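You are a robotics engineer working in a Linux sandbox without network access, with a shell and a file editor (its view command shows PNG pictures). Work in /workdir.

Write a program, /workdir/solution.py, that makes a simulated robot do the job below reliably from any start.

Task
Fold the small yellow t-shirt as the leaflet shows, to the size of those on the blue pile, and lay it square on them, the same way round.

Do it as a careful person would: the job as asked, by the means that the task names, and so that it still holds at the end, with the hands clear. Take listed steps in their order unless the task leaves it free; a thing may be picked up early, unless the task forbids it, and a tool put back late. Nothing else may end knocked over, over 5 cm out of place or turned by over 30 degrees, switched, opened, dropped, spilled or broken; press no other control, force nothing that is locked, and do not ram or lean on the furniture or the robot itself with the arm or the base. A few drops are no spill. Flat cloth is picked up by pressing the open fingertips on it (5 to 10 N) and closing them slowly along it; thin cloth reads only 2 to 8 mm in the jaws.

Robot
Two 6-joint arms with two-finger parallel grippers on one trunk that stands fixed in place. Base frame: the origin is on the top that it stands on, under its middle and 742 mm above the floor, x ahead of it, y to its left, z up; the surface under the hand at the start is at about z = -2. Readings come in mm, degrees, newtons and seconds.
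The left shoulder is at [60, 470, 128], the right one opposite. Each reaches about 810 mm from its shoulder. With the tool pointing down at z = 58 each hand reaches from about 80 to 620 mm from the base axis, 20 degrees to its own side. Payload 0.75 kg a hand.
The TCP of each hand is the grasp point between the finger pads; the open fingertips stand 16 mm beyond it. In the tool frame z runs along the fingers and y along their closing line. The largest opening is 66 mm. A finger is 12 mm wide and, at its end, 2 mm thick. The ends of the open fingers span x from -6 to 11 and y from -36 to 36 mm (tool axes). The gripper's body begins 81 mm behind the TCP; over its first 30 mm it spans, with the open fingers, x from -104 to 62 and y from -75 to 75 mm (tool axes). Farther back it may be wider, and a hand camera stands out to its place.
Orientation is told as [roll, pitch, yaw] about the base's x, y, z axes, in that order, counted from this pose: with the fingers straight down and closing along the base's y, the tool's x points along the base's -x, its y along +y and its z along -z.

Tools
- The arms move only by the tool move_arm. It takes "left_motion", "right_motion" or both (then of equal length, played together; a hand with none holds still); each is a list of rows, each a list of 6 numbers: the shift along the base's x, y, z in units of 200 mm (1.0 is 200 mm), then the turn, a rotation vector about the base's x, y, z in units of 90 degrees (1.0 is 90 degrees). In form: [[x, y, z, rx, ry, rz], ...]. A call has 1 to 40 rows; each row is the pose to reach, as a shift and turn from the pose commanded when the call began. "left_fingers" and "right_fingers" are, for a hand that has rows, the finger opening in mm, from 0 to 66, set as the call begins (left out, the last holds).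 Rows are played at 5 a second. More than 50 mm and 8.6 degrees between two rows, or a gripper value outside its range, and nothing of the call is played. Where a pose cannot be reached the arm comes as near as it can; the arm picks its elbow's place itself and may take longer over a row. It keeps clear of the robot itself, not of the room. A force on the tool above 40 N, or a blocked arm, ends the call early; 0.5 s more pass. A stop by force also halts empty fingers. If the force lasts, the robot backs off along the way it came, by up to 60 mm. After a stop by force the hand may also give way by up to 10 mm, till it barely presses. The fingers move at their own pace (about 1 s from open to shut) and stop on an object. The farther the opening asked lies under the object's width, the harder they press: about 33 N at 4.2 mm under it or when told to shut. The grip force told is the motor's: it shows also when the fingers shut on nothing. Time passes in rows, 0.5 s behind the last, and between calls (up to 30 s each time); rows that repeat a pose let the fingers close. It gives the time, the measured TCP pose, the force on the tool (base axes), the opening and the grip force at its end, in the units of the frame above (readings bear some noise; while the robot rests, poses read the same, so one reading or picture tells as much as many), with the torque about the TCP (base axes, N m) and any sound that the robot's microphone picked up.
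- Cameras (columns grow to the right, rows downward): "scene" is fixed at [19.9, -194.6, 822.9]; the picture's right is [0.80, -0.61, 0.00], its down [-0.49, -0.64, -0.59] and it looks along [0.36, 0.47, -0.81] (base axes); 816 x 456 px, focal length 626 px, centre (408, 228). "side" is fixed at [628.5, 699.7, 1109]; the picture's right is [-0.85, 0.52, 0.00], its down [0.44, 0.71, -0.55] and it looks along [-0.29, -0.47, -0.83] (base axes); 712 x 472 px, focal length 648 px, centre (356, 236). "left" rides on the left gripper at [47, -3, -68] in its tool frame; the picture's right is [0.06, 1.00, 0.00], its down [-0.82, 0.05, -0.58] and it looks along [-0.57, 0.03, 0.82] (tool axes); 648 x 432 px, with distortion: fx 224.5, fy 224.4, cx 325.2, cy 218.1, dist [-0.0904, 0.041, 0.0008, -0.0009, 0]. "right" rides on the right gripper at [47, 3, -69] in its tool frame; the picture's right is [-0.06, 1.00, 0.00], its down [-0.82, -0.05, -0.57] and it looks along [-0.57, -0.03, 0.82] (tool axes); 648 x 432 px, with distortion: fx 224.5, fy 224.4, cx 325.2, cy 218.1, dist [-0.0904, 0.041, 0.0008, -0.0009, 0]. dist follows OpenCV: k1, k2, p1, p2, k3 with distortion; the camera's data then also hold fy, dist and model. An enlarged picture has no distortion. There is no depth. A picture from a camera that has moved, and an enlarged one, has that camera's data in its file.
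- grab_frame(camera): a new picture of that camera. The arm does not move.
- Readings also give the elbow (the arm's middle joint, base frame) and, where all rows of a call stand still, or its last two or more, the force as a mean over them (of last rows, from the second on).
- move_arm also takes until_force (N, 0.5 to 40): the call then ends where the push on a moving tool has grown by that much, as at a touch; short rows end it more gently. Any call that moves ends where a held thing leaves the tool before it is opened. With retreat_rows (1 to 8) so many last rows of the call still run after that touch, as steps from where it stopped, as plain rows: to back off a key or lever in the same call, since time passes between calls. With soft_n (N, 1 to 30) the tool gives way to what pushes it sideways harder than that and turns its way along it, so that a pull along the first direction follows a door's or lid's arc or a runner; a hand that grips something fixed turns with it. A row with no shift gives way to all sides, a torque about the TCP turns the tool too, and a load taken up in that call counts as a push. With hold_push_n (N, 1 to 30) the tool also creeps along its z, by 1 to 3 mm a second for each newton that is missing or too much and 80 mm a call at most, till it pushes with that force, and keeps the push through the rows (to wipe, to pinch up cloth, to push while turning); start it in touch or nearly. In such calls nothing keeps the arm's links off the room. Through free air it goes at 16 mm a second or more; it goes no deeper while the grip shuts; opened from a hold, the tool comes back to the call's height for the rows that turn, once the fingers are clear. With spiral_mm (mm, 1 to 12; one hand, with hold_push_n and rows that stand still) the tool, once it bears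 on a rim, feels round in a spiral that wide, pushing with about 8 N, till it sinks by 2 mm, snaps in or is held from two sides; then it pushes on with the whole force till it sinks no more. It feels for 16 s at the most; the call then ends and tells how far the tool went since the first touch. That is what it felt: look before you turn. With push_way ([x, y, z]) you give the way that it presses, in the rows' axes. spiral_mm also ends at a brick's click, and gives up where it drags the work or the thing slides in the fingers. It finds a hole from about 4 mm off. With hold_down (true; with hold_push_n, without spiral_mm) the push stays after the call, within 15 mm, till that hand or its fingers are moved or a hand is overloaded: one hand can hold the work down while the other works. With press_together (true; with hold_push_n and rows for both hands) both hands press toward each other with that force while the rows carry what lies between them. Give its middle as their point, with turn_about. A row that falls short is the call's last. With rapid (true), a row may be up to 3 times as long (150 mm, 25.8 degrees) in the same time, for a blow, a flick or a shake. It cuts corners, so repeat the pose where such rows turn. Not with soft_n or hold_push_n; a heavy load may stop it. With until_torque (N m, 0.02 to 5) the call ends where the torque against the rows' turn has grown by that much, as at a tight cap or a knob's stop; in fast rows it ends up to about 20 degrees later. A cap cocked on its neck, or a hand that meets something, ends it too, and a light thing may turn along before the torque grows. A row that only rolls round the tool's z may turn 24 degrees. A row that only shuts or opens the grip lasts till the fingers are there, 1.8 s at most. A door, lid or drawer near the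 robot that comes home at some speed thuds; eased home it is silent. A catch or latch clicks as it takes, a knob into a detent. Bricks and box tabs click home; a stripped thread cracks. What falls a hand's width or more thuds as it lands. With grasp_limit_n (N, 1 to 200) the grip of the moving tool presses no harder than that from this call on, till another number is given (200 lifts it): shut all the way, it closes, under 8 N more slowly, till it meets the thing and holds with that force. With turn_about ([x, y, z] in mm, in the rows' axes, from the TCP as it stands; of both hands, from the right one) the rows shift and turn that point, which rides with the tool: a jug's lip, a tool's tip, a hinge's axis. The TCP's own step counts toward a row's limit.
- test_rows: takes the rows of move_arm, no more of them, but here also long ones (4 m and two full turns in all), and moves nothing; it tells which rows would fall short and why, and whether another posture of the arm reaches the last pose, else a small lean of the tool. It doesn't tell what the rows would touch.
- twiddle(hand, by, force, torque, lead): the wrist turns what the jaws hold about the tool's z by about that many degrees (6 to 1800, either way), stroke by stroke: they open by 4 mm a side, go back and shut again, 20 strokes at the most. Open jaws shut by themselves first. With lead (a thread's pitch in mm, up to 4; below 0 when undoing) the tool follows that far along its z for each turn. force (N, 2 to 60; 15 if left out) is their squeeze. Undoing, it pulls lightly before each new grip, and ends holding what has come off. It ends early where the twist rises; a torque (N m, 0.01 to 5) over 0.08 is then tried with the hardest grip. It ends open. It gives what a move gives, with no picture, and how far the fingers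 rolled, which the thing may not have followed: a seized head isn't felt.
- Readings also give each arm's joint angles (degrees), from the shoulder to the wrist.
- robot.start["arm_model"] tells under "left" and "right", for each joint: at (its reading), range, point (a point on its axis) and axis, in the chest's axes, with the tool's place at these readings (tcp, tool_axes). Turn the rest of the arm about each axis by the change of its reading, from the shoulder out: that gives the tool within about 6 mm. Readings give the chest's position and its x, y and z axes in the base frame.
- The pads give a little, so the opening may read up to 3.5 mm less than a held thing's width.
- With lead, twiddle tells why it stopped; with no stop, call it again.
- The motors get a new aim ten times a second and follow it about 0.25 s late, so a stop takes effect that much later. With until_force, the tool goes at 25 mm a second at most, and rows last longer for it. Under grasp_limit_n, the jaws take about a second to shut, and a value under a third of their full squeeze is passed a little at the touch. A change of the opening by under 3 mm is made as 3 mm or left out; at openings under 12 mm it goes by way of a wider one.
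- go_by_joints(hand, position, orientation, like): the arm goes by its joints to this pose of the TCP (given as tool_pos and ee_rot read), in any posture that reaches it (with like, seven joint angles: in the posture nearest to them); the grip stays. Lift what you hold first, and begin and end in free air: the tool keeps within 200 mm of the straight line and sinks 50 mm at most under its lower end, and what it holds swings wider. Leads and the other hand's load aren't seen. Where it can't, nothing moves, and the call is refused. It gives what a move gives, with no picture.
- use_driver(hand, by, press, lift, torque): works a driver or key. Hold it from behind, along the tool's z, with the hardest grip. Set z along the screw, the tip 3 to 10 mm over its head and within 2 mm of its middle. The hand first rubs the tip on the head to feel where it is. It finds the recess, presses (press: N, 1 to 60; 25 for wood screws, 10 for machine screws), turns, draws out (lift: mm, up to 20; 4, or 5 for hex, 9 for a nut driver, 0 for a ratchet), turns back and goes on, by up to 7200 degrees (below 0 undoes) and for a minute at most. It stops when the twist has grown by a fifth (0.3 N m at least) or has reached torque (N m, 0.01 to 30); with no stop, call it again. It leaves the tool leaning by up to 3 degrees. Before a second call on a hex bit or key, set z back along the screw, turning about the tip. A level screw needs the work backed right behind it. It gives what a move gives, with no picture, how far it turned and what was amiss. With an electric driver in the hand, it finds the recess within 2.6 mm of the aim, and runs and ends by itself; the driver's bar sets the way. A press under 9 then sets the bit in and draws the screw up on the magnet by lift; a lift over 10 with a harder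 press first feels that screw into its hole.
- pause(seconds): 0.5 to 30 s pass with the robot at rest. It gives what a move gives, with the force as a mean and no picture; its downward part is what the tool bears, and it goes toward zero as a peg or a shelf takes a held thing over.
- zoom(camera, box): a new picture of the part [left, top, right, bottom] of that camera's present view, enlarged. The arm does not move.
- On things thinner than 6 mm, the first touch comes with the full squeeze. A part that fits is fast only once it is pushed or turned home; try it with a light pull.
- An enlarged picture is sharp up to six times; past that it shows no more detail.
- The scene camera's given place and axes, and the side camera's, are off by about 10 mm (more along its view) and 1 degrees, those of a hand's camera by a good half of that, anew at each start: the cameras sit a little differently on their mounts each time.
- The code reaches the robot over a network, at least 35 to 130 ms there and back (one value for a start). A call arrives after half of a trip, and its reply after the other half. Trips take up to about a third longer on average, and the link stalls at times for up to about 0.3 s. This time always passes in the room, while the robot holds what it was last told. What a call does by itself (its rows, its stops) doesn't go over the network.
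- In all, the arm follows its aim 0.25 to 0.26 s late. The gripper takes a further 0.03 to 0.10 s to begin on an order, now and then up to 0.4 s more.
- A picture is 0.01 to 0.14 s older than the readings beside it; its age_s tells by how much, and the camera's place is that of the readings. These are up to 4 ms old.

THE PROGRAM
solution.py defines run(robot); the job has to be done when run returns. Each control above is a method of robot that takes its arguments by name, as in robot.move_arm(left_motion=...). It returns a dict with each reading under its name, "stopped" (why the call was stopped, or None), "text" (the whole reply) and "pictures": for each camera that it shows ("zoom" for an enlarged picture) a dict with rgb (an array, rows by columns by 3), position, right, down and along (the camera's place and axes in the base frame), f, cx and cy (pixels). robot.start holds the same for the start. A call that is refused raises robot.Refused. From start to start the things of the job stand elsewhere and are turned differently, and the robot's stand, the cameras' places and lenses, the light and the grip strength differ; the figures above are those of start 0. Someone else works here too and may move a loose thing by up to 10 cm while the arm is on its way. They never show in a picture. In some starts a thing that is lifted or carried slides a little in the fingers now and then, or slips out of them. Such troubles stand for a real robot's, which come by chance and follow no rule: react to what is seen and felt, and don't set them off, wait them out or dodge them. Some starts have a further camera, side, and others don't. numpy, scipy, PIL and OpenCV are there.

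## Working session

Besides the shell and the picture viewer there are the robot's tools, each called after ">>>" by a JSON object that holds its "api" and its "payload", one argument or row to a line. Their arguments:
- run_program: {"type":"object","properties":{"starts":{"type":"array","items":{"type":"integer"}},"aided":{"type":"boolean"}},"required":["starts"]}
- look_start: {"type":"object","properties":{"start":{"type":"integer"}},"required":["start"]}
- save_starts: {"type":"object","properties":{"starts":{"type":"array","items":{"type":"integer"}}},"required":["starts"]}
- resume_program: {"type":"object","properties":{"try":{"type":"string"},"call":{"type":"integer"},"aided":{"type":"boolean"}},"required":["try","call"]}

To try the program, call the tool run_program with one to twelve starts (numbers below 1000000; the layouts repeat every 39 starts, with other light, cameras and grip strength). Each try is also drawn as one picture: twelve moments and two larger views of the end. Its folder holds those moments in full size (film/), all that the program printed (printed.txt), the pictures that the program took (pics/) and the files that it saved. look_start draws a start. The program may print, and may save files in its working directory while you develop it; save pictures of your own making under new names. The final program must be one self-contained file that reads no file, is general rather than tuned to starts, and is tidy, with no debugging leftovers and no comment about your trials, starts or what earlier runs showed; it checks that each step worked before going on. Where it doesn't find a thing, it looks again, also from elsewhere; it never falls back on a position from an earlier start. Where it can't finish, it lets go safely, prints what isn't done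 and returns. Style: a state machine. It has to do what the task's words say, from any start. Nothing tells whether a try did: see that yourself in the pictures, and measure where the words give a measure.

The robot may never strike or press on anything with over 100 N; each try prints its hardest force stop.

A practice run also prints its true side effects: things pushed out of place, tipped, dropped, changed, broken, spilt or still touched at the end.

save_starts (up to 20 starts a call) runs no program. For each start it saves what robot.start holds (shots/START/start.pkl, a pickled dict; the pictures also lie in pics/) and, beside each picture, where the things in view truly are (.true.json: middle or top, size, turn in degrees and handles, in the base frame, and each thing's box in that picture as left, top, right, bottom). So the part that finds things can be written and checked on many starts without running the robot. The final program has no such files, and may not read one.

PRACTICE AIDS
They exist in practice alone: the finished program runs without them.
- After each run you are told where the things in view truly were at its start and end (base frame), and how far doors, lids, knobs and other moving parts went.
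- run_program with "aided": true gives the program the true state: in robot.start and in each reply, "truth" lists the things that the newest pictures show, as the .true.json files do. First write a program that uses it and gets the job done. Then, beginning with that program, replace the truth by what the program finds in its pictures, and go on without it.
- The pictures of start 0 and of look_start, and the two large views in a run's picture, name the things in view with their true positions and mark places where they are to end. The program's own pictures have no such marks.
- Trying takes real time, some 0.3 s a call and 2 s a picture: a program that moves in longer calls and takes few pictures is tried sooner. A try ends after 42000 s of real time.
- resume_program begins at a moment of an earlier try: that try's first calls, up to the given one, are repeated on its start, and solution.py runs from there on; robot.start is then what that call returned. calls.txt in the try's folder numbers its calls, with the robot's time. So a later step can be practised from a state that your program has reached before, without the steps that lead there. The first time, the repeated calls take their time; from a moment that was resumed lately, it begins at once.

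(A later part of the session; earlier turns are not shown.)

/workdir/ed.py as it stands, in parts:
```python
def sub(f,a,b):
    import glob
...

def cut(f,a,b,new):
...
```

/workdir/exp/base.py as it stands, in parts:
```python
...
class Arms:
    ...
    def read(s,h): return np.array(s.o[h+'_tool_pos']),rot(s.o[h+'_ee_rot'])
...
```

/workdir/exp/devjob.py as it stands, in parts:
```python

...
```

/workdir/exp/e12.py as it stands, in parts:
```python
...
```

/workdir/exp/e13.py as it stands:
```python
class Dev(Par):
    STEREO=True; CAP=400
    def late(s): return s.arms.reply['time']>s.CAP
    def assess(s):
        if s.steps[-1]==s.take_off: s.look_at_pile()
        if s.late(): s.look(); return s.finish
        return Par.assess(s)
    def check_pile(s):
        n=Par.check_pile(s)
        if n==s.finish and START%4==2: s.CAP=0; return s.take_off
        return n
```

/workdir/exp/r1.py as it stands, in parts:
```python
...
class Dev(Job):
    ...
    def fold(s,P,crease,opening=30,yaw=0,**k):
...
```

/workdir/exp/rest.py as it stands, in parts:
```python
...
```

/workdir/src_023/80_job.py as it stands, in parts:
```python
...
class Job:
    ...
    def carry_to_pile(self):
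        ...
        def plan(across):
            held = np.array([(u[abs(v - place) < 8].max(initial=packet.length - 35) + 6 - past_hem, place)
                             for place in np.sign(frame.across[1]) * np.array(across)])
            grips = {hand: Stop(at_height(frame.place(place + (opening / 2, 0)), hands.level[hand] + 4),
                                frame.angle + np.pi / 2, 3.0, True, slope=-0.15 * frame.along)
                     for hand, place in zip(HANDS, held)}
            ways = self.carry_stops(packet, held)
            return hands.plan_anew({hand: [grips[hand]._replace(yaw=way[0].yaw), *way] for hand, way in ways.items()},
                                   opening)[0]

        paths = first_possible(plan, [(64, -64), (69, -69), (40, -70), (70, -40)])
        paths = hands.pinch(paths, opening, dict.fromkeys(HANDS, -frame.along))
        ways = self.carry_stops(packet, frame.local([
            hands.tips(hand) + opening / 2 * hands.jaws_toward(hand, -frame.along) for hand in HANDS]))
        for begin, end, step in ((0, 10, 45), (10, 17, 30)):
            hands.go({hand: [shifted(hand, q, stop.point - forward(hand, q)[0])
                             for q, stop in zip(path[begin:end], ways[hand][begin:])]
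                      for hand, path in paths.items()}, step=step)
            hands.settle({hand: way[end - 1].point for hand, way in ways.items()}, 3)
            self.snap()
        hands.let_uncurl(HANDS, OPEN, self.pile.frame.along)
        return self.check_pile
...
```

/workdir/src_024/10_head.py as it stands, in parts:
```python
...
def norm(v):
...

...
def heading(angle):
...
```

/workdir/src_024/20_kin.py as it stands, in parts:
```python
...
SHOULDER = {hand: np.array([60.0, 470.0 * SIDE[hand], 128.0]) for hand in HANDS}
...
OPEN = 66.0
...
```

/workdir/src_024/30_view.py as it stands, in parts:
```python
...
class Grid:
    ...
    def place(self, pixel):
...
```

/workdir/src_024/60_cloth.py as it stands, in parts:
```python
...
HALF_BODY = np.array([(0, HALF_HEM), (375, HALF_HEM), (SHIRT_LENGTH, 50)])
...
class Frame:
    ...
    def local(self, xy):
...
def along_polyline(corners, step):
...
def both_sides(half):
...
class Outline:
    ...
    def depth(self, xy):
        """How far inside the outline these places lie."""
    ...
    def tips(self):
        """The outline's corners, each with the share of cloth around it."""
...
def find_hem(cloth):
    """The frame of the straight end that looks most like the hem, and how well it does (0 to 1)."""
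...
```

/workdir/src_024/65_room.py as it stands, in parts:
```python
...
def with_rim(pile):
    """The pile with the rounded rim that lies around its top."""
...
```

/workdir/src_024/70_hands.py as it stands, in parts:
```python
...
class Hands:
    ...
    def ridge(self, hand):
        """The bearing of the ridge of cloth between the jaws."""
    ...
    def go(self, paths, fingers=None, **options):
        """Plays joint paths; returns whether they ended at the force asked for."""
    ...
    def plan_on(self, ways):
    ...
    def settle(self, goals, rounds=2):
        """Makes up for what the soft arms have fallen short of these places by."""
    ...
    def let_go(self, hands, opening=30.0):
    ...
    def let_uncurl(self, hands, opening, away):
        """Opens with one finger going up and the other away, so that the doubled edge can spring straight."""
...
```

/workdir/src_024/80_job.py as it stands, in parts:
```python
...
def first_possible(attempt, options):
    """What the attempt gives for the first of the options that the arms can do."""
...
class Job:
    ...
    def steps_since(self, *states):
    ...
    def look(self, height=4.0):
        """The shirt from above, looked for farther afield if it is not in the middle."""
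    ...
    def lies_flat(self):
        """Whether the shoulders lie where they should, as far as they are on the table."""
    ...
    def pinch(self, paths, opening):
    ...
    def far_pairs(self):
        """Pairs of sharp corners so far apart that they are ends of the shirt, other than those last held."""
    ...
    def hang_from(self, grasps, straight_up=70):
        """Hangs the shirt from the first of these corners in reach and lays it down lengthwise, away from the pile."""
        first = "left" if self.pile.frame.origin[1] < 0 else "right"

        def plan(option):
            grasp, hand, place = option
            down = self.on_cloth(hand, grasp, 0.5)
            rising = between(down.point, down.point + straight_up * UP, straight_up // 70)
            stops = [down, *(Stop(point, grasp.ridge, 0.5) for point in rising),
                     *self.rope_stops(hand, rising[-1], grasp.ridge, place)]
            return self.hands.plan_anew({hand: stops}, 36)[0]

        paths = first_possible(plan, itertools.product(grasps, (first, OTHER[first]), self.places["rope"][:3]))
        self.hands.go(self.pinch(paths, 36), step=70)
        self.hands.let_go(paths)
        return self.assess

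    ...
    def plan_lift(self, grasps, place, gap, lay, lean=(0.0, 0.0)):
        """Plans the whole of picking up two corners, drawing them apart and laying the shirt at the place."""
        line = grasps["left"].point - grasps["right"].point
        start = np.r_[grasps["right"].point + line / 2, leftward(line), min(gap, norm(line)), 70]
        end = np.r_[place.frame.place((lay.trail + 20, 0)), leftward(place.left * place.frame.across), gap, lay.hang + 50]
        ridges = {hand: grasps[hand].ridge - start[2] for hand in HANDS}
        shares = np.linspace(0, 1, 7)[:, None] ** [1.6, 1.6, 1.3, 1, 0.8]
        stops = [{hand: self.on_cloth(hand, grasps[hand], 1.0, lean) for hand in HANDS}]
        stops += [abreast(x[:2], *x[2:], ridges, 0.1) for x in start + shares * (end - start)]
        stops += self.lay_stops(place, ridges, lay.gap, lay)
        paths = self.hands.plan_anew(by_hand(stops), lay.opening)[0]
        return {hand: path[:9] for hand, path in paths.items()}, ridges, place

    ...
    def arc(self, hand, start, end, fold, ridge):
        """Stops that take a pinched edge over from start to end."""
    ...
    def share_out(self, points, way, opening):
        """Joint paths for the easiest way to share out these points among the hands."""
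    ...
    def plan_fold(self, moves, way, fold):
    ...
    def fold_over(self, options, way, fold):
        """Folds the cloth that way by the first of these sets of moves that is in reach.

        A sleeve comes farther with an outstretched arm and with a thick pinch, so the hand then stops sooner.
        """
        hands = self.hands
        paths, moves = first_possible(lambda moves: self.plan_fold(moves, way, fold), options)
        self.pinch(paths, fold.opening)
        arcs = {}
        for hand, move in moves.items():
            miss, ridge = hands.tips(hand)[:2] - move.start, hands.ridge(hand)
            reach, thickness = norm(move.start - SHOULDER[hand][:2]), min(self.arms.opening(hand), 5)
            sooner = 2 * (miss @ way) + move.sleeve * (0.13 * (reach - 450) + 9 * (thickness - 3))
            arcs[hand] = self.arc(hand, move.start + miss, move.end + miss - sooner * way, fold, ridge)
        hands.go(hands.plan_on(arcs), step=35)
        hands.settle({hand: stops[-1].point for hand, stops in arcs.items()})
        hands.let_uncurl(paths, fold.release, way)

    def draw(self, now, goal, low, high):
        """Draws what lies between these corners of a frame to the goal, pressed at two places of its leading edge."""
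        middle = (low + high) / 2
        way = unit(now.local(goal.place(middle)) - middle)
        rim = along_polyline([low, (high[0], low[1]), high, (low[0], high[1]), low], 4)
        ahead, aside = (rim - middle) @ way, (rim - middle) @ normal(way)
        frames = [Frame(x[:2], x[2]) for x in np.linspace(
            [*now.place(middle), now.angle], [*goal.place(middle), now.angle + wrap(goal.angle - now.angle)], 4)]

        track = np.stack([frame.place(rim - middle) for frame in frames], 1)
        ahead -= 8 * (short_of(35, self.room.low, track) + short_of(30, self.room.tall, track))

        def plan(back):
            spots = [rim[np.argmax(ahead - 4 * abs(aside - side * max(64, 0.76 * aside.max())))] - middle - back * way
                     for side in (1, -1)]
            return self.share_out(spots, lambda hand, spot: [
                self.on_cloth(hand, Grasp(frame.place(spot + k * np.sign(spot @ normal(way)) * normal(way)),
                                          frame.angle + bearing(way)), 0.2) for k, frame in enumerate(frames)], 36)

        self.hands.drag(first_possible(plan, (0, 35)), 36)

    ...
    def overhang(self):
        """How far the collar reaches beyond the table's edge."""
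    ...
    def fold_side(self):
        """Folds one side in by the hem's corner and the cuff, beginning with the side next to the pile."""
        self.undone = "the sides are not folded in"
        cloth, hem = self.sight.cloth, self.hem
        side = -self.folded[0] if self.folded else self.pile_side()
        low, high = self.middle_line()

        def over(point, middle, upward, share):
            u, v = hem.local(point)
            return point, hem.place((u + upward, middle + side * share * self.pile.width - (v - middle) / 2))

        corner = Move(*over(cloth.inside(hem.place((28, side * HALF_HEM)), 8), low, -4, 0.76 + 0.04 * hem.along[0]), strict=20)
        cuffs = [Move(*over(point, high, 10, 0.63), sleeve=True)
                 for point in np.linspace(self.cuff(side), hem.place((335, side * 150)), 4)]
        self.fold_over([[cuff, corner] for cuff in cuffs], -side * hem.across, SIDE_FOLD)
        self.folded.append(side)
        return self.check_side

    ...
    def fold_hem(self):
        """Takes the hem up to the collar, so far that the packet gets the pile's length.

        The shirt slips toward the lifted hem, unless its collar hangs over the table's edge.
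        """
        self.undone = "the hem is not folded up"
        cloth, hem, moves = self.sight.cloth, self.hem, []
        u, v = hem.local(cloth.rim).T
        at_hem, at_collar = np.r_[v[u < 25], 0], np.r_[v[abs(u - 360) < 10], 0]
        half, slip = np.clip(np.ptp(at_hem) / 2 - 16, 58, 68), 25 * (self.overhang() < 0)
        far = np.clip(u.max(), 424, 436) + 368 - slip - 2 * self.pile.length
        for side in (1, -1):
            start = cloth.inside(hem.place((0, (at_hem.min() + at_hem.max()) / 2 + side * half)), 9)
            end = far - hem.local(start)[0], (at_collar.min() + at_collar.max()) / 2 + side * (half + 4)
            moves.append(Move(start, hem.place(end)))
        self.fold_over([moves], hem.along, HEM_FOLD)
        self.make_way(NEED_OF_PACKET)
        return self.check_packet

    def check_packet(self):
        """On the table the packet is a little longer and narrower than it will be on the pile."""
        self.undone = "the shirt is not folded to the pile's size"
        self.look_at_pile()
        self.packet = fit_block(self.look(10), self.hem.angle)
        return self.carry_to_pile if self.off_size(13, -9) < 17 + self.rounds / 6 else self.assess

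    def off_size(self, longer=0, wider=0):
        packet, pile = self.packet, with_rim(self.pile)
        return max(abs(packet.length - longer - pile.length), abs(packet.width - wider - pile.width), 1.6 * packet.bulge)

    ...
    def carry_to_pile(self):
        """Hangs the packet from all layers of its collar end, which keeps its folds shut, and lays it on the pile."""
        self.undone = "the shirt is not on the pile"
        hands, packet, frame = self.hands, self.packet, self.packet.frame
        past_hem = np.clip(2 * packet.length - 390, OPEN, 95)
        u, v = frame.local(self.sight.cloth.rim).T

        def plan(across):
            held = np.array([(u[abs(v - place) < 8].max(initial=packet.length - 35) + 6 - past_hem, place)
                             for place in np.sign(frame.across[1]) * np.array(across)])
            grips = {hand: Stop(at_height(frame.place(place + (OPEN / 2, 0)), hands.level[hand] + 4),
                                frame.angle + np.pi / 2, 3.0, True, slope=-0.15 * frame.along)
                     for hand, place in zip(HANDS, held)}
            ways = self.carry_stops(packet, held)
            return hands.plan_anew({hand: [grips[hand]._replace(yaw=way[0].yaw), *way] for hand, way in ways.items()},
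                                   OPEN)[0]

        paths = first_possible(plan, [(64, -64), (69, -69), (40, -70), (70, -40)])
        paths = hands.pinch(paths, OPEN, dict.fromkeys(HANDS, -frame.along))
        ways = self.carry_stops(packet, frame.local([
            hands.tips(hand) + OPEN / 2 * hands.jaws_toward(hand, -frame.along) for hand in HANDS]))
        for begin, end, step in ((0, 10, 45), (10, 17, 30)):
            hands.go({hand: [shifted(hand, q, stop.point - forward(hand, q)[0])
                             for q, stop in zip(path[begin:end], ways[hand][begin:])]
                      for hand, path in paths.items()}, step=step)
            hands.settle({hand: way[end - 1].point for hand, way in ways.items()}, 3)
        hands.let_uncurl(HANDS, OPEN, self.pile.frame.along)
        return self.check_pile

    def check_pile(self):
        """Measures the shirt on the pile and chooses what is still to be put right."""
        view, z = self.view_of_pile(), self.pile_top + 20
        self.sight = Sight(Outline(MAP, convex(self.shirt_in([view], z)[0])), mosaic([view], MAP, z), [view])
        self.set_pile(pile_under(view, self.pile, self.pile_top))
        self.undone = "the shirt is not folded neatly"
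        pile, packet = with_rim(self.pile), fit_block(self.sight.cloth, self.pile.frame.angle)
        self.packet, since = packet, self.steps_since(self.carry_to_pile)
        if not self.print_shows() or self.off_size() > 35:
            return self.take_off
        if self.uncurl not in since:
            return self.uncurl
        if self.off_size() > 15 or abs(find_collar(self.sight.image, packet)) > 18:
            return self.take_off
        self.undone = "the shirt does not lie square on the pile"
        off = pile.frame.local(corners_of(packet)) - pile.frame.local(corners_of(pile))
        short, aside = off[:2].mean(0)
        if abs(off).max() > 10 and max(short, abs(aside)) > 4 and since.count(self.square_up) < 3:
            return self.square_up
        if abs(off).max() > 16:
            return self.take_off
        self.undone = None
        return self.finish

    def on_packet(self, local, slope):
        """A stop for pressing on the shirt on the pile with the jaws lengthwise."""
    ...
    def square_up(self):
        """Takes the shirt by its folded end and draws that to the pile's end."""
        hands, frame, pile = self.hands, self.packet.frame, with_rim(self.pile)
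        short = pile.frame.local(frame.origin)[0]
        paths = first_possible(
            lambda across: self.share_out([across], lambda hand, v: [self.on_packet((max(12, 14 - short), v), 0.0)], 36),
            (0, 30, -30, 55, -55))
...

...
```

```bash
cd /workdir && cat src/45_plan.py; sed -n 1,103p src/20_kin.py
```

```text
# ---------------------------------------------------------------- planning the hands' ways

class Trouble(Exception):
    """A step did not go as planned."""


class NoWay(Trouble):
    """The arms cannot do this without leaving their reach or touching something."""


Box = namedtuple("Box", "middle axes half")
ROBOT_PARTS = [Box(np.array([0, 0, 40.0]), spin(2, angle), (57, 24, 50))
               for angle in np.arange(4) * np.pi / 4]
ROBOT_PARTS += [Box(np.array([-307, 0, 403.0]), spin(1, -0.29), (232, 36, 400))]
ROBOT_PARTS += [Box(np.array([0, 472 * side, 0]), np.eye(3), (160, 110, 18)) for side in (1, -1)]
ROBOT_PARTS += [Box(np.array([0, 472 * side, 0]), np.eye(3), (135, 88, 160)) for side in (1, -1)]
OFF_SHOULDER = np.array([147] * 2 + [122] * 4 + [109] * 8 + [0] * 5)

# A stop on a hand's way: the fingertips' place, the yaw wanted there (up to half turns), how much
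# that yaw matters, whether both fingertips have to touch, the lean wanted (a level vector), and the
# slope of what they touch (a level vector, uphill).
Stop = namedtuple("Stop", "point yaw strict level lean slope", defaults=(1.0, False, (0.0, 0.0), (0.0, 0.0)))

# The tool's attitudes to choose from: its turn from the yaw wanted, its cant about the jaws' closing
# line, and its pitch about the ridge of cloth between them.
TURNS, CANTS, PITCHES = DEG * np.array(list(itertools.product(
    range(0, 360, 15), (-95, -80, -66, -54, -44, -36, -28, -20, -10, 0, 10, 20, 28, 36, 44, 54, 66, 80, 95),
    (-75, -51, -34, -17, 0, 17, 34, 51, 75)))).T
ATTITUDES = spin(2, TURNS) @ spin(0, PITCHES) @ spin(1, -CANTS) @ FINGERS_DOWN


def box_distance(box, points):
    outside = abs((points - box.middle) @ box.axes) - box.half
    return norm(np.maximum(outside, 0)) + np.minimum(outside.max(-1), 0)


def joint_room(q):
    """How far the joints are from their limits, and the elbow from sticking out over the robot's side."""
    elbow_in = 0.2 + np.sin(q[..., 1]) * abs(np.sin(q[..., 0]))
    return np.minimum(np.minimum(q - JOINT_LOW, JOINT_HIGH - q).min(-1), elbow_in)


def crowding(gap):
    return np.maximum(0, 1 - gap / 22) ** 2 + 50 * (gap < 2)


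def leaning_in(stop, other):
    """Hands that work close together point toward each other, to keep their bodies apart."""
    toward = (other.point - stop.point)[:2]
    return stop._replace(lean=stop.lean + 0.35 * unit(toward) * (norm(toward) < 190))


class Planner:
    """Chooses the tools' axes along the fingertips' ways, clear of the room and of each other."""

    def __init__(self):
        self.table, self.things = 0.0, {}

    def clearance(self, hand, balls):
        balls, radii = balls[..., :-4, :], RADII[:-4]
        soft = balls[..., 2] - self.table + 8
        hard = norm(balls - SHOULDER[hand]) - OFF_SHOULDER
        low, high = balls.reshape(-1, 3).min(0), balls.reshape(-1, 3).max(0)
        for name, box in [*enumerate(ROBOT_PARTS), *self.things.items()]:
            if box_distance(box, (low + high) / 2) > norm(high - low) / 2 + 70:
                continue
            if name == "pile":
                soft = np.minimum(soft, box_distance(box, balls))
            else:
                hard = np.minimum(hard, box_distance(box, balls))
        soft[..., :2] += 25
        return (np.minimum(soft, hard) - radii).min(-1)

    def choices(self, hand, stop, opening, most=220):
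        """The joints, balls, costs and twists of the best postures at a stop."""
        axes = turn(at_height(-normal(stop.slope), 0.0)) @ spin(2, stop.yaw) @ ATTITUDES
        q = inverse(hand, stop.point, axes)
        room = joint_room(q)
        if stop.level:
            above = inverse(hand, stop.point + 50 * UP, axes)
            usable = (PITCHES == 0) & (abs(CANTS) < 45 * DEG) & (abs(above - q).max(-1) < 0.8)
            room = np.where(usable, np.minimum(room, joint_room(above)), -1)
        ridge = heading(stop.yaw + TURNS)
        cost = (stop.strict * (wrap(2 * TURNS) / 2) ** 2 + 0.6 * (CANTS - stop.lean @ ridge) ** 2
                + 0.6 * np.clip(stop.strict, 1, 3) * (PITCHES - stop.lean @ normal(ridge)) ** 2
                + np.maximum(0, 1 - room / 0.12) ** 2 + 0.03 * q[:, 3] ** 2)
        best = np.flatnonzero(room > 0)
        best = best[np.argsort(cost[best])[:4 * most]]
        if len(best) == 0:
            raise NoWay("out of the %s hand's reach" % hand)
        balls = body(hand, q[best], opening)
        gap = self.clearance(hand, balls)
        cost = cost[best] + crowding(gap) + 100 * stop.level * (gap < -2)
        kept = np.argsort(cost)[:most]
        twist = 0.6 * min(stop.strict, 3) * CANTS + 12 * (np.cos(TURNS + 0.01) < 0)
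        return q[best[kept]], balls[kept], cost[kept], twist[best[kept]]

    @staticmethod
    def cheapest(choices, others, start):
        """The cost, joints and balls of the smoothest cheap chain through the choices."""
        total, before, trail = np.zeros(1), None if start is None else start[None], []
        for k, (q, balls, cost, twist) in enumerate(choices):
            if others is not None:
                cost = cost + crowding(gap_between(balls, others[k]))
            change = total[None] + (0 if before is None else ((q[:, None] - before) ** 2).sum(-1) ** 1.5)
            if k:
                change = change + abs(twist[:, None] - choices[k - 1][3])
            trail.append(np.broadcast_to(change.argmin(1), len(q)))
            total, before = cost + change.min(1), q
        picks = [total.argmin()]
        for back in trail[:0:-1]:
            picks.insert(0, back[picks[0]])
        return total.min(), *(np.array([c[part][k] for c, k in zip(choices, picks)]) for part in (0, 1))

    def plan(self, ways, starts, standing, opening=40.0):
        """Joint paths through the stops of one or both hands, and their cost for each stop.

        starts holds the joints of hands that go on from where they are; standing those of a hand at rest.
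        """
        if len(ways) == 2:
            ways = {hand: [leaning_in(*pair) for pair in zip(way, ways[OTHER[hand]])] for hand, way in ways.items()}
        choices = {hand: [self.choices(hand, stop, opening) for stop in way] for hand, way in ways.items()}
        best = (np.inf, None)
        for first in ways:
            second, count = OTHER[first], len(ways[first])
            others = [body(second, standing[second], OPEN)] * count if second in standing else None
            paths, costs = {}, {}
            for hand in [first, second, first] if second in ways else [first]:
                costs[hand], paths[hand], others = self.cheapest(choices[hand], others, starts.get(hand))
            best = min(best, (sum(costs.values()), paths), key=lambda found: found[0])
        if best[0] > 50 + count or count > 1 and self.gaps(
                {**{hand: np.array([q] * count) for hand, q in standing.items()}, **best[1]}, opening, 0).min() < -9:
            raise NoWay("no room for the hands")
        return best[1], best[0] / count

    def gaps(self, paths, opening, sag):
        """The least gaps along the paths: between the arms, and between each arm and the room."""
        balls = {hand: body(hand, np.linspace(path[:-1], path[1:], 10), opening) for hand, path in paths.items()}
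        return np.array([gap_between(*balls.values()).min()]
                        + [self.clearance(hand, balls[hand] - sag * UP).min() for hand in HANDS])

    def free_way(self, start, end):
        """Joint paths for both hands from start to end on which they touch nothing."""
        def gaps(paths):
            return self.gaps(paths, OPEN, 25)

        def raised(q):
            return np.r_[q[0], max(q[1] - 0.35, -1.0), q[2:]]

        def drawn_in(q):
            return np.r_[q[0], -0.6, 1.7, q[3:]]

        def swung_ahead(q):
            return raised(np.r_[0.6 * q[0], q[1:]])

        def detours(a, b):
            if a is b:
                return [[a] * 4]
            return [np.linspace(a, b, 4), [a, raised(a), raised(b), b], [a, a, a, b], [a, b, b, b],
                    [a, drawn_in(a), drawn_in(b), b], [a, swung_ahead(a), swung_ahead(b), b]]

        wanted = np.minimum(14, np.minimum(*(gaps({hand: np.array([q[hand]] * 2) for hand in HANDS})
                                             for q in (start, end))) - 3)
        options = sorted(itertools.product(*(enumerate(detours(start[hand], end[hand])) for hand in HANDS)),
                         key=lambda pair: pair[0][0] + pair[1][0])
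        chance = np.random.default_rng(0)
        for scatter, pair in itertools.product(np.linspace(0, 0.4, 12), options):
            paths = {hand: np.array(path) for hand, (_, path) in zip(HANDS, pair)}
            for hand, path in paths.items():
                if scatter and start[hand] is not end[hand]:
                    via = path[1:3] + chance.normal(0, scatter, (2, 6))
                    path[1:3] = np.where(joint_room(via)[:, None] > 0, via, path[1:3])
            if (gaps(paths) >= wanted).all():
                return paths
        raise NoWay("no free way")

# ---------------------------------------------------------------- the arms' geometry

SHOULDER = {hand: np.array([60.0, 470.0 * SIDE[hand], 128.0]) for hand in HANDS}
UPPER_ARM, FOREARM, WRIST_TO_TIP, TCP_TO_TIP = 305.9, 300.0, 216.0, 16.0
JOINT_LOW = np.array([-170, -88, 25, -165, 8, -168]) * DEG
JOINT_HIGH = np.array([170, 79, 162, 165, 123, 168]) * DEG
WRIST_STOPS = np.array([172, 123.5, 172]) * DEG
FINGERS_DOWN = np.diag([-1.0, 1.0, -1.0])
OPEN = 66.0


def spin(axis, angle):
    """Turns (one or many) about the x, y or z axis, given as 0, 1 or 2."""
    one, two = (axis + 1) % 3, (axis + 2) % 3
    matrix = np.zeros(np.shape(angle) + (3, 3))
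    matrix[..., axis, axis] = 1
    matrix[..., one, one] = matrix[..., two, two] = np.cos(angle)
    matrix[..., two, one], matrix[..., one, two] = np.sin(angle), -np.sin(angle)
    return matrix


def tool_axes(yaw, lean=0.0, toward=0.0):
    """Fingers down at this yaw, then leaned so that they point toward that bearing."""
    return spin(2, toward) @ spin(1, -lean) @ spin(2, yaw - toward) @ FINGERS_DOWN


def links(hand, q):
    """Elbow, wrist and tool axes for the joints q: swivel, shoulder, elbow, roll, pitch, roll."""
    q = np.moveaxis(q, -1, 0)
    upper = spin(2, q[0]) @ spin(1, q[1])
    fore = upper @ spin(1, q[2])
    elbow = SHOULDER[hand] + UPPER_ARM * upper[..., 2]
    return elbow, elbow + FOREARM * fore[..., 2], fore @ spin(2, q[3]) @ spin(1, q[4]) @ spin(2, q[5])


def forward(hand, q):
    _, wrist, axes = links(hand, q)
    return wrist + WRIST_TO_TIP * axes[..., 2], axes


def inverse(hand, point, axes):
    """Joint angles (elbow up) for one pose or many; out of reach the elbow comes out just past its limit."""
    w = point - WRIST_TO_TIP * axes[..., 2] - SHOULDER[hand]
    swivel = np.arctan2(w[..., 1], w[..., 0])
    bend = (norm(w) ** 2 - UPPER_ARM ** 2 - FOREARM ** 2) / (2 * UPPER_ARM * FOREARM)
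    elbow = np.arccos(np.clip(bend, -1, np.cos(JOINT_LOW[2] - 0.06)))
    shoulder = (np.arctan2(norm(w[..., :2]), w[..., 2])
                - np.arctan2(FOREARM * np.sin(elbow), UPPER_ARM + FOREARM * np.cos(elbow)))
    m = spin(1, -shoulder - elbow) @ spin(2, -swivel) @ axes
    return np.stack([swivel, shoulder, elbow, np.arctan2(m[..., 1, 2], m[..., 0, 2]),
                     np.arccos(np.clip(m[..., 2, 2], -1, 1)),
                     np.arctan2(m[..., 2, 1], -m[..., 2, 0])], -1)


def shifted(hand, q, shift, offsets=0.0):
    """The joints that move the fingertips by this much; at a joint's limit the tool turns a little."""
    point, axes = forward(hand, q)
    exact, low, high = inverse(hand, point + shift, axes), JOINT_LOW + offsets, JOINT_HIGH + offsets
    if ((exact > low) & (exact < high)).all() and abs(exact - q).max() < 1:
        return exact

    def misfit(x):
        reached, turned = forward(hand, x)
        return np.r_[reached - point - shift, 30 * turn_between(axes, turned), 10 * (x - q)]

    return least_squares(misfit, np.clip(q, low, high), bounds=(low, high), max_nfev=15).x


def azimuth(hand, point):
    return bearing(np.asarray(point)[:2] - SHOULDER[hand][:2])


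def read_pose(reply, hand):
    axes = Rotation.from_euler("xyz", reply[hand + "_ee_rot"], degrees=True).as_matrix() @ FINGERS_DOWN
    return np.array(reply[hand + "_tool_pos"]) + TCP_TO_TIP * axes[:, 2], axes



# Balls that cover the gripper: x, y, z from the fingertips' middle, share of the opening in y, radius.
GRIPPER = np.array([[2, 3, -10, 0.5, 9], [2, -3, -10, -0.5, 9], [0, 7, -42, 0.5, 16],
                    [0, -7, -42, -0.5, 16], [0, 10, -80, 0.5, 24], [0, -10, -80, -0.5, 24],
                    [0, 52, -110, 0, 30], [0, -52, -110, 0, 30], [47, 0, -92, 0, 22],
                    [-82, 10, -125, 0, 33], [-82, -10, -125, 0, 33], [-40, 0, -150, 0, 26],
                    [0, 0, -150, 0, 42], [0, 0, -216, 0, 42]])
ALONG_LINK = np.array([0.0, 0.2, 0.4, 0.6, 0.8])[:, None]
RADII = np.r_[GRIPPER[:, 4], [40] * 9]


def body(hand, q, opening):
    """Middles of the balls that cover the gripper, the forearm and the upper arm."""
    elbow, wrist, axes = links(hand, q)
    elbow, wrist = elbow[..., None, :], wrist[..., None, :]
    local = GRIPPER[:, :3] + np.outer(GRIPPER[:, 3], [0, opening, 0]) + WRIST_TO_TIP * UP
    return np.concatenate([wrist + local @ np.swapaxes(axes, -1, -2), elbow + ALONG_LINK * (wrist - elbow),
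                           elbow + ALONG_LINK[1:] * (SHOULDER[hand] - elbow)], -2)


def gap_between(balls, others):
    """The least distance between two arms' balls (one set or many)."""
    squares = ((balls ** 2).sum(-1)[..., None] + (others ** 2).sum(-1)[..., None, :]
               - 2 * balls @ np.swapaxes(others, -1, -2))
    return (np.sqrt(np.maximum(squares, 0)) - RADII[:, None] - RADII).min((-2, -1))
```

```bash
cd /workdir && cat ed.py && cat > /tmp/e1.py <<'E'
from ed import sub,cut
sub('80','''        self.undone, self.folded = "the shirt is not spread out", []
        cloth = self.look()
        self.hem, likeness = find_hem(cloth)
        if self.failures > 1:
            return self.string_out
''','''        half_folded, since = bool(self.folded), self.steps_since(self.string_out, self.turn_over, self.fold_side, self.take_off)
        self.undone, self.folded = "the shirt is not spread out", []
        cloth = self.look()
        self.hem, likeness = find_hem(cloth)
        if self.failures > 1 or since.count(self.lay_by_hem) > 4 and not self.lies_flat(likeness):
            return self.string_out
''')
E
grep -n "def assess" -A32 src/80_job.py
```

```text
def sub(f,a,b):
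    import glob
    f=glob.glob('/workdir/src/'+f+'*')[0] if f[0].isdigit() else f
    s=open(f).read(); assert s.count(a)==1,(f,a,s.count(a)); open(f,'w').write(s.replace(a,b))

def cut(f,a,b,new):
    import glob
    f=glob.glob('/workdir/src/'+f+'*')[0] if f[0].isdigit() else f
    s=open(f).read(); assert s.count(a)==1,(f,a,s.count(a)); i=s.index(a); j=s.index(b,i); open(f,'w').write(s[:i]+new+s[j:])
285:    def assess(self):
286-        """Looks at how the shirt lies and chooses the step that opens it further."""
287-        self.rounds += 1
288-        if self.rounds > MOST_ROUNDS:
289-            return self.finish
290-        self.undone, self.folded = "the shirt is not spread out", []
291-        cloth = self.look()
292-        self.hem, likeness = find_hem(cloth)
293-        if self.failures > 1:
294-            return self.string_out
295-        if cloth.area < 85000 and likeness > 0.55 and self.steps[-1] == self.spread_by_ends and not self.failures:
296-            return self.lay_by_hem
297-        if cloth.area < 85000 or likeness < 0.75:
298-            tried = self.steps_since(self.string_out, self.turn_over, self.fold_side).count(self.spread_by_ends)
299-            return self.spread_by_ends if self.far_pairs() and tried < 3 else self.string_out
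300-        right_way_round = self.hem.along @ self.pile.frame.along < 0
301-        if self.print_shows(self.hem.local(cloth.rim)[:, 0].max() - 40) == right_way_round:
302-            return self.turn_over
303-        if right_way_round and self.lies_flat():
304-            return self.assess if self.make_way(need_of_side(self.pile_side(), False), 4.0) else self.fold_side
305-        return self.spread_by_sleeves if self.steps[-2:] == [self.lay_by_hem] * 2 else self.lay_by_hem
306-
307-    def lies_flat(self):
308-        """Whether the shoulders lie where they should, as far as they are on the table."""
309-        shoulders = self.hem.place(both_sides(along_polyline(HALF_BODY[1:], 15)))
310-        over_edge = np.maximum(0, self.far_edge.local(shoulders)[:, 0])
311-        return (self.sight.cloth.depth(shoulders) + over_edge).min() > -25
312-
313-    def ground(self, hand, point, reach=8):
314-        """The height of what cloth lies on around this point: the table, the pile or an arm's foot plate."""
315-        boxes = [self.planner.things["pile"], *(box for box in ROBOT_PARTS if box.half[2] < 20)]
316-        return max([self.hands.level[hand], *(box.middle[2] + box.half[2] for box in boxes
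317-                                              if box_distance(box, at_height(point, box.middle[2])) < reach)])
```

```bash
cd /workdir && cat > /tmp/e1.py <<'E'
from ed import sub,cut
sub('80','''        self.undone, self.folded = "the shirt is not spread out", []
        cloth = self.look()
        self.hem, likeness = find_hem(cloth)
        if self.failures > 1:
            return self.string_out
''','''        begun, tried = bool(self.folded), self.steps_since(self.string_out, self.turn_over, self.fold_side).count
        self.undone, self.folded = "the shirt is not spread out", []
        cloth = self.look()
        self.hem, likeness = find_hem(cloth)
        if self.failures > 1 or tried(self.spread_by_sleeves) > 2:
            return self.string_out
''')
sub('80','''        if cloth.area < 85000 or likeness < 0.75:
            tried = self.steps_since(self.string_out, self.turn_over, self.fold_side).count(self.spread_by_ends)
            return self.spread_by_ends if self.far_pairs() and tried < 3 else self.string_out
''','''        if begun or cloth.area < 85000 or likeness < 0.75:
            return self.spread_by_ends if self.far_pairs() and tried(self.spread_by_ends) < 3 else self.string_out
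''')
sub('80','''        """Whether the shoulders lie where they should, as far as they are on the table."""
        shoulders = self.hem.place(both_sides(along_polyline(HALF_BODY[1:], 15)))
        over_edge = np.maximum(0, self.far_edge.local(shoulders)[:, 0])
        return (self.sight.cloth.depth(shoulders) + over_edge).min() > -25
''','''        """Whether the shirt has its full size and the shoulders lie where they should, as far as the table goes."""
        cloth, shoulders = self.sight.cloth, self.hem.place(both_sides(along_polyline(HALF_BODY[1:], 15)))
        over_edge = np.maximum(0, self.far_edge.local(shoulders)[:, 0])
        return cloth.area > 126000 and (cloth.depth(shoulders) + over_edge).min() > -25
''')
cut('80','''        A sleeve comes farther with''','''    def draw(self''','''        A sleeve comes farther with an outstretched arm and with a thick pinch, so the hand then stops sooner.
        One that is pinched askew does not turn over: it is laid in doubled, and simply let go.
        """
        hands = self.hands
        paths, moves = first_possible(lambda moves: self.plan_fold(moves, way, fold), options)
        self.pinch(paths, fold.opening)
        arcs, askew = {}, [hand for hand in moves if moves[hand].sleeve and abs(heading(hands.ridge(hand)) @ way) > 0.64]
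        for hand, move in moves.items():
            miss = hands.tips(hand)[:2] - move.start
            reach, thickness = norm(move.start - SHOULDER[hand][:2]), min(self.arms.opening(hand), 5)
            sooner = 60 if hand in askew else move.sleeve * (0.13 * (reach - 450) + 9 * (thickness - 3))
            arcs[hand] = self.arc(hand, move.start + miss, move.end + miss - (2 * (miss @ way) + sooner) * way,
                                  fold._replace(height=fold.height + 8 * (hand in askew)), hands.ridge(hand))
        hands.go(hands.plan_on(arcs), step=35)
        hands.settle({hand: stops[-1].point for hand, stops in arcs.items()})
        hands.let_uncurl([hand for hand in paths if hand not in askew], fold.release, way)
        if askew:
            hands.let_go(askew)

''')
sub('80','low, -4, 0.76 + 0.04 * hem.along[0]), strict=20)','low, -4, 0.79), strict=20)')
sub('80','58, 68), 25 * (self.overhang() < 0)','58, 68), 16 * (self.overhang() < 0)')
sub('80','436) + 368 - slip','436) + 374 - slip')
sub('80','self.off_size(13, -9) < 17 + self.rounds / 6','self.off_size(12, -4) < 14 + self.rounds / 6')
sub('80','''    def off_size(self, longer=0, wider=0):
        packet, pile = self.packet, with_rim(self.pile)
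''','''    def off_size(self, longer=4, wider=5):
        """How far the packet is from being square and this much larger than the pile's top."""
        packet, pile = self.packet, self.pile
''')
sub('80','''        past_hem = np.clip(2 * packet.length - 390, OPEN, 95)
''','''        past_hem = max(55, 2 * packet.length - 395)
        opening = min(past_hem, OPEN)
''')
sub('80','place + (OPEN / 2, 0)','place + (opening / 2, 0)')
sub('80','''                                   OPEN)[0]''','''                                   opening)[0]''')
sub('80','hands.pinch(paths, OPEN, dict','hands.pinch(paths, opening, dict')
sub('80','hands.tips(hand) + OPEN / 2 * hands','hands.tips(hand) + opening / 2 * hands')
sub('80','''        if abs(off).max() > 10 and max(short, abs(aside)) > 4 and since.count(self.square_up) < 3:
            return self.square_up
''','''        tolerance, tries = (14, 1) if short < -3 else (10, 2)
        if abs(off).max() > tolerance and max(abs(short), abs(aside)) > 4 and since.count(self.square_up) < tries:
            return self.square_up
''')
sub('80','''        """Takes the shirt by its folded end and draws that to the pile's end."""''','''        """Takes the shirt by its folded end, or over the pile if that end hangs down, and draws it to the pile's end."""''')
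sub('80','''        paths = first_possible(
            lambda across: self.share_out([across], lambda hand, v: [self.on_packet((max(12, 14 - short), v), 0.0)], 36),
''','''        inset = 24 - short if short < -3 else 12
        paths = first_possible(
            lambda across: self.share_out([across], lambda hand, v: [self.on_packet((inset, v), 0.0)], 36),
''')
E
PYTHONPATH=. python3 /tmp/e1.py; grep -n "def square_up" -A18 src/80_job.py; grep -n "TOUCH\|BEYOND\|END\b\|HEM_SHORT" exp/e13.py exp/e12.py src_023/*.py | head
```

```text
762:    def square_up(self):
763-        """Takes the shirt by its folded end, or over the pile if that end hangs down, and draws it to the pile's end."""
764-        hands, frame, pile = self.hands, self.packet.frame, with_rim(self.pile)
765-        short = pile.frame.local(frame.origin)[0]
766-        inset = 24 - short if short < -3 else 12
767-        paths = first_possible(
768-            lambda across: self.share_out([across], lambda hand, v: [self.on_packet((inset, v), 0.0)], 36),
769-            (0, 30, -30, 55, -55))
770-        hands.press({hand: path[0] for hand, path in paths.items()}, 36)
771-        hands.keep_one_finger(paths, 0, frame.along)
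772-        shift = pile.frame.place((min((pile.length - self.packet.length) / 2, short), 0)) - frame.origin
773-        goals = {hand: hands.tips(hand) + at_height(shift, 14.0) for hand in paths}
774-        hands.nudge({hand: (give(hand, goal) + 16) * UP for hand, goal in goals.items()})
775-        hands.settle(goals, 4)
776-        hands.let_uncurl(paths, 40, -frame.along)
777-        return self.check_pile
778-
779-    def take_off(self):
780-        """Lifts the shirt straight up off the pile by a corner of its collar end, to fold it anew."""
exp/e12.py:6:        s.END=[22,42][k%2]; s.BEYOND=[-2,-7][k%2]; s.SLOPE=[.1,.22][(k//2)%2]; s.HEM_SHORT=[58,66,62][k%3]
exp/e12.py:7:        note('NOTE end',s.END,'slope',s.SLOPE,'short',s.HEM_SHORT)
src_023/80_job.py:632:        half, far = np.clip(np.ptp(at_hem) / 2 - 16, 58, 68), np.clip(u.max(), 424, 436) - self.HEM_SHORT
src_023/80_job.py:664:        begin, end = frame.place((0.3 * hang, off)), pile.place((self.TOUCH, -off))
src_023/80_job.py:670:            u = self.TOUCH + (hang + self.BEYOND - self.TOUCH) * share
src_023/80_job.py:671:            z = top + hang - 5 - (hang - 5 - self.END) * share ** 1.25
```

```bash
cd /workdir && cat > /tmp/e1.py <<'E'
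from ed import sub,cut
sub('80','max(abs(short), abs(aside)) > 4','max(short, abs(aside)) > 4')
E
PYTHONPATH=. python3 /tmp/e1.py; cat fk.sh mk.sh; ./mk.sh e14 && timeout 550 ./fk.sh 4 2 2>&1 | tail -30 | cut -c1-200
```

```text
#!/bin/bash
# dry runs, two at a time
printf '%s\n' "$@" | xargs -P2 -I{} sh -c 'OMP_NUM_THREADS=1 timeout 100 python3 fake.py {} 2>&1 | uniq | cut -c1-200 | tail -n 4 | sed "s/^/{}: /"'
#!/bin/sh
cat src/[0-9]*.py exp/par.py exp/rest.py exp/$1.py exp/devjob.py exp/devtail.py > solution.py
2: Not done: the shirt is not folded to the pile's size
2: 2 2 time 632
4: Not done: the shirt is not folded to the pile's size
4: 4 4 time 671
```

```bash
cd /workdir && cat fake.py | cut -c1-260
```

```text
# kinematic dry run of solution.py with drawn shapes: catches plain bugs and reach problems before a slow try
import sys,os,pickle,glob,numpy as np
sys.path.insert(0,'/workdir'); from tr import truth
from scipy.spatial.transform import Rotation as Rot
s=int(sys.argv[1]); os.makedirs(f'/tmp/f_start{s}',exist_ok=True)
st=pickle.load(open(f'shots/{s%39}/start.pkl','rb')); th=truth(s%39)
src=open('solution.py').read(); os.chdir(f'/tmp/f_start{s}'); open('notes.txt','w'); [os.remove(f) for f in glob.glob('o*')]
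G={}; exec(compile(src,'/workdir/solution.py','exec'),G); Frame=G['Frame']; MAP=G['MAP']; DEG=np.pi/180; import cv2
p=([t for t in th if 'blue' in t['name']]+[dict(centre=[40,-210],yaw=-93)])[0]; PF=Frame(p['centre'][:2],p['yaw']*DEG+np.pi/2)
l=([t for t in th if t['name']=='leaflet']+[dict(centre=[-300,0] if PF.origin[1]>0 else [450,20],yaw=-100)])[0]; a=l['yaw']*DEG+np.pi/2; W={'leaf':Frame(np.array(l['centre'][:2])-94*G['heading'](a),a)}
def pts():
    r=np.random.rand(600,2); z=r[:,0]*240+15
    return np.r_[np.c_[W['leaf'].place(np.c_[z*np.tan(28*DEG),r[:,1]*410-205]),z],np.c_[PF.place(r*140-70),z*0+34]]
G['calibrate']=lambda V,F:({h:np.zeros(12) for h in F},pts()); G['points_in_space']=lambda V:pts(); G['middle_of_drawings']=lambda V,f,t:f.local(W['leaf'].origin)[1]+10; G['find_far_edge']=lambda *a:Frame((450,0),0.)
sym=lambda T:np.r_[np.array(T),np.array(T)[::-1]*[1,-1]]
c=[t for t in th if 'yellow' in t['name']]; W['shape']=Frame(c[0]['centre'][:2] if c else(150,130),1.).place([(-90,-80),(-90,80),(60,90),(130,0),(60,-90)]); W['print']=None
J=G['Job']
def hook(name,f):
    if not hasattr(J,name): return
    old=getattr(J,name)
    def new(self,*a):
        r=old(self,*a); f(self,*a); return r
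    new.__name__=name; setattr(J,name,new)
FLAT=sym([(0,155),(245,155),(255,205),(335,225),(372,155),(423,45)])
hook('slide_leaflet',lambda j,g:(W.update(leaf=g),j.set_leaflet(g)))
hook('string_out',lambda j:W.update(shape=j.places['rope'][0].frame.place([(0,250),(70,0),(0,-235),(-70,0)])))
def laid(j,place,ridges,gap,lay):
    f=W['frame']=place.frame; W['half']={1:HF,-1:HF}; W.update(shape=f.place(FLAT if lay.gap<400 else sym([(0,245),(80,200),(60,155),(305,155)])),print=None)
    if lay.gap>400: W['frame']=Frame(f.place((305,0)),f.angle+np.pi)
hook('smooth_yoke',lambda j:W.update(shape=W['frame'].place(sym(HF))))
HF=np.array([(0,155),(245,155),(243,205),(318,252),(375,155),(425,50)]); H1=np.array([(0,90),(245,90),(280,130),(340,125),(360,90),(395,90),(420,45)]); H2=np.array([(0,90),(395,90),(420,45)])
hook('lay_down',laid)
def drawn(j,*x):
    a=j.hem; r=_mw(j,*x); b=j.hem
    W['shape']=b.place(a.local(W['shape'])); W['frame']=Frame(b.place(a.local(W['frame'].origin)),W['frame'].angle+b.angle-a.angle)
    return r
_mw=J.make_way; J.make_way=drawn
def folded(j,paths,way,fold):
    f=W['frame']; g=-np.sign(way@f.across)
    if abs(way@f.along)>.7: W['shape']=f.place(sym([(203,90),(395,90),(420,45)])); return
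    W['half'][g]=H2; W['shape']=f.place(np.r_[W['half'][1],W['half'][-1][::-1]*[1,-1]])
hook('fold_over',folded)
class R:
    class Refused(Exception): pass
    start=st; o=dict(st,pictures={})
    def move_arm(s,**kw):
        o=s.o=dict(s.o); o['stopped']=None
        for h in('left','right'):
            if h+'_motion' in kw:
                p0=np.array(o[h+'_tool_pos']); r0=Rot.from_euler('xyz',o[h+'_ee_rot'],degrees=True)
                for r in np.array(kw[h+'_motion']):
                    o[h+'_tool_pos']=list(p0+200*r[:3]); o[h+'_ee_rot']=list((Rot.from_rotvec(r[3:]*np.pi/2)*r0).as_euler('xyz',degrees=True))
                    q=G['inverse'](h,*G['read_pose'](o,h))
                    if np.any(q<G['JOINT_LOW']-.04)|np.any(q>G['JOINT_HIGH']+.04): print('limit',round(o['time']),h,np.degrees(q).round())
                P=G['read_pose'](o,h)[0]; onp=(abs(PF.local(P))<[118,100]).all(); o[h+'_ft_force']=[0,0,12*(P[2]<40*onp)]
                n=len(kw[h+'_motion'])
                if h+'_fingers' in kw:
                    if o[h+'_gripper_width']==3 and onp and kw[h+'_fingers']>3: W.update(shape=PF.place(sym([(-110,90),(90,90),(110,45)])),print=PF.place((0,0)))
                    o[h+'_gripper_width']=max(3,kw[h+'_fingers'])
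        o['time']+=.2*n+.6+3*('hold_push_n' in kw); return o
    def grab_frame(s,camera):
        q=st['pictures'].get(camera,st['pictures']['scene']); p=dict(q)
        if camera in('left','right'):
            a,A=G['read_pose'](st,camera); b,B=G['read_pose'](s.o,camera)
            p['position']=b+B@A.T@(q['position']-a)
            for k in('right','down','along'): p[k]=B@A.T@q[k]
            v=G['View'](camera,p,s.o); yy,xx=np.mgrid[:432:2,:648:2]; px=np.c_[xx.ravel(),yy.ravel()]+.5; im=np.zeros((216,324,3),np.uint8)+200
            def paint(poly,z,c): im[MAP.sample(np.float32(MAP.fill(poly)),v.on_level(px,z)).reshape(216,324)>.5]=c
            paint(PF.place(sym([(-109,89),(88,89),(109,45)])),34,(60,100,170)); z=50 if np.abs(W['shape'].mean(0)-PF.origin).max()<60 else 4; paint(W['shape'],z,(200,170,60))
            if W['print'] is not None: paint(W['print']+np.array([(-20,-20),(20,0),(-20,20)]),z,(60,70,120))
            im=im.repeat(2,0).repeat(2,1); im[200:,200:240]=0; im[200:,400:440]=0; p['rgb']=im
        return dict(pictures={camera:p})
G['Arms'].pressed=lambda *a:None
r=R(); G['run'](r); print(s,s%39,'time',round(r.o['time']))
```

```bash
cd /workdir && sed -i 's/sym(\[(203,90),(395,90),(420,45)\])/sym([(192,86),(395,86),(420,45)])/' fake.py && ./mk.sh e14 && timeout 550 ./fk.sh 4 2 2>&1 | tail -30 | cut -c1-200; grep -E "^(BLOCK|ROUND|TROUBLE)" /tmp/f_start4/notes.txt | cut -c1-200 | head -20
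```

```text
2: Not done: the shirt is not folded neatly
2: 2 2 time 626
4: Not done: the shirt is not folded neatly
4: 4 4 time 660
ROUND 1 area 32132 like 0.0 len None print None -> string_out
ROUND 2 area 34922 like 0.0 len None print None -> spread_by_ends
ROUND 3 area 104634 like 0.99 len [308.  242.6] print False -> lay_by_hem
ROUND 4 area 138600 like 0.99 len [425.  224.4] print False -> fold_side
BLOCK packet [335  41] 180.0 [226 163   2   3] carry_to_pile
BLOCK laid [0 0] -0.1 [220 181   0   1] collar -44 [ 123 -210    7] [] uncurl
BLOCK laid [0 0] -0.3 [220 180   0   0] collar -44 [ 123 -210    7] [] take_off
ROUND 5 area 29821 like 0.0 len None print None -> string_out
ROUND 6 area 34922 like 0.0 len None print None -> spread_by_ends
ROUND 7 area 104634 like 0.99 len [308.  242.6] print False -> lay_by_hem
ROUND 8 area 138600 like 0.99 len [425.  224.4] print False -> fold_side
BLOCK packet [335  41] 180.0 [226 163   2   3] carry_to_pile
BLOCK laid [0 0] -0.0 [220 181   0   1] collar -44 [ 123 -210    6] [] uncurl
BLOCK laid [0 0] -0.0 [220 180   0   0] collar -44 [ 123 -210    6] [] take_off
ROUND 9 area 29821 like 0.0 len None print None -> string_out
ROUND 10 area 34922 like 0.0 len None print None -> spread_by_ends
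ROUND 11 area 104634 like 0.99 len [308.  242.6] print False -> lay_by_hem
ROUND 12 area 138600 like 0.99 len [425.  224.4] print False -> fold_side
BLOCK packet [335  41] 180.0 [226 163   2   3] carry_to_pile
BLOCK laid [0 0] 0.0 [220 180   0   1] collar -44 [ 123 -210    6] [] uncurl
```

```bash
cd /workdir && cp -r src src_025 && ./mk.sh e14 && python3 -c "import ast;ast.parse(open('solution.py').read())"
```

```text
(no output)
```

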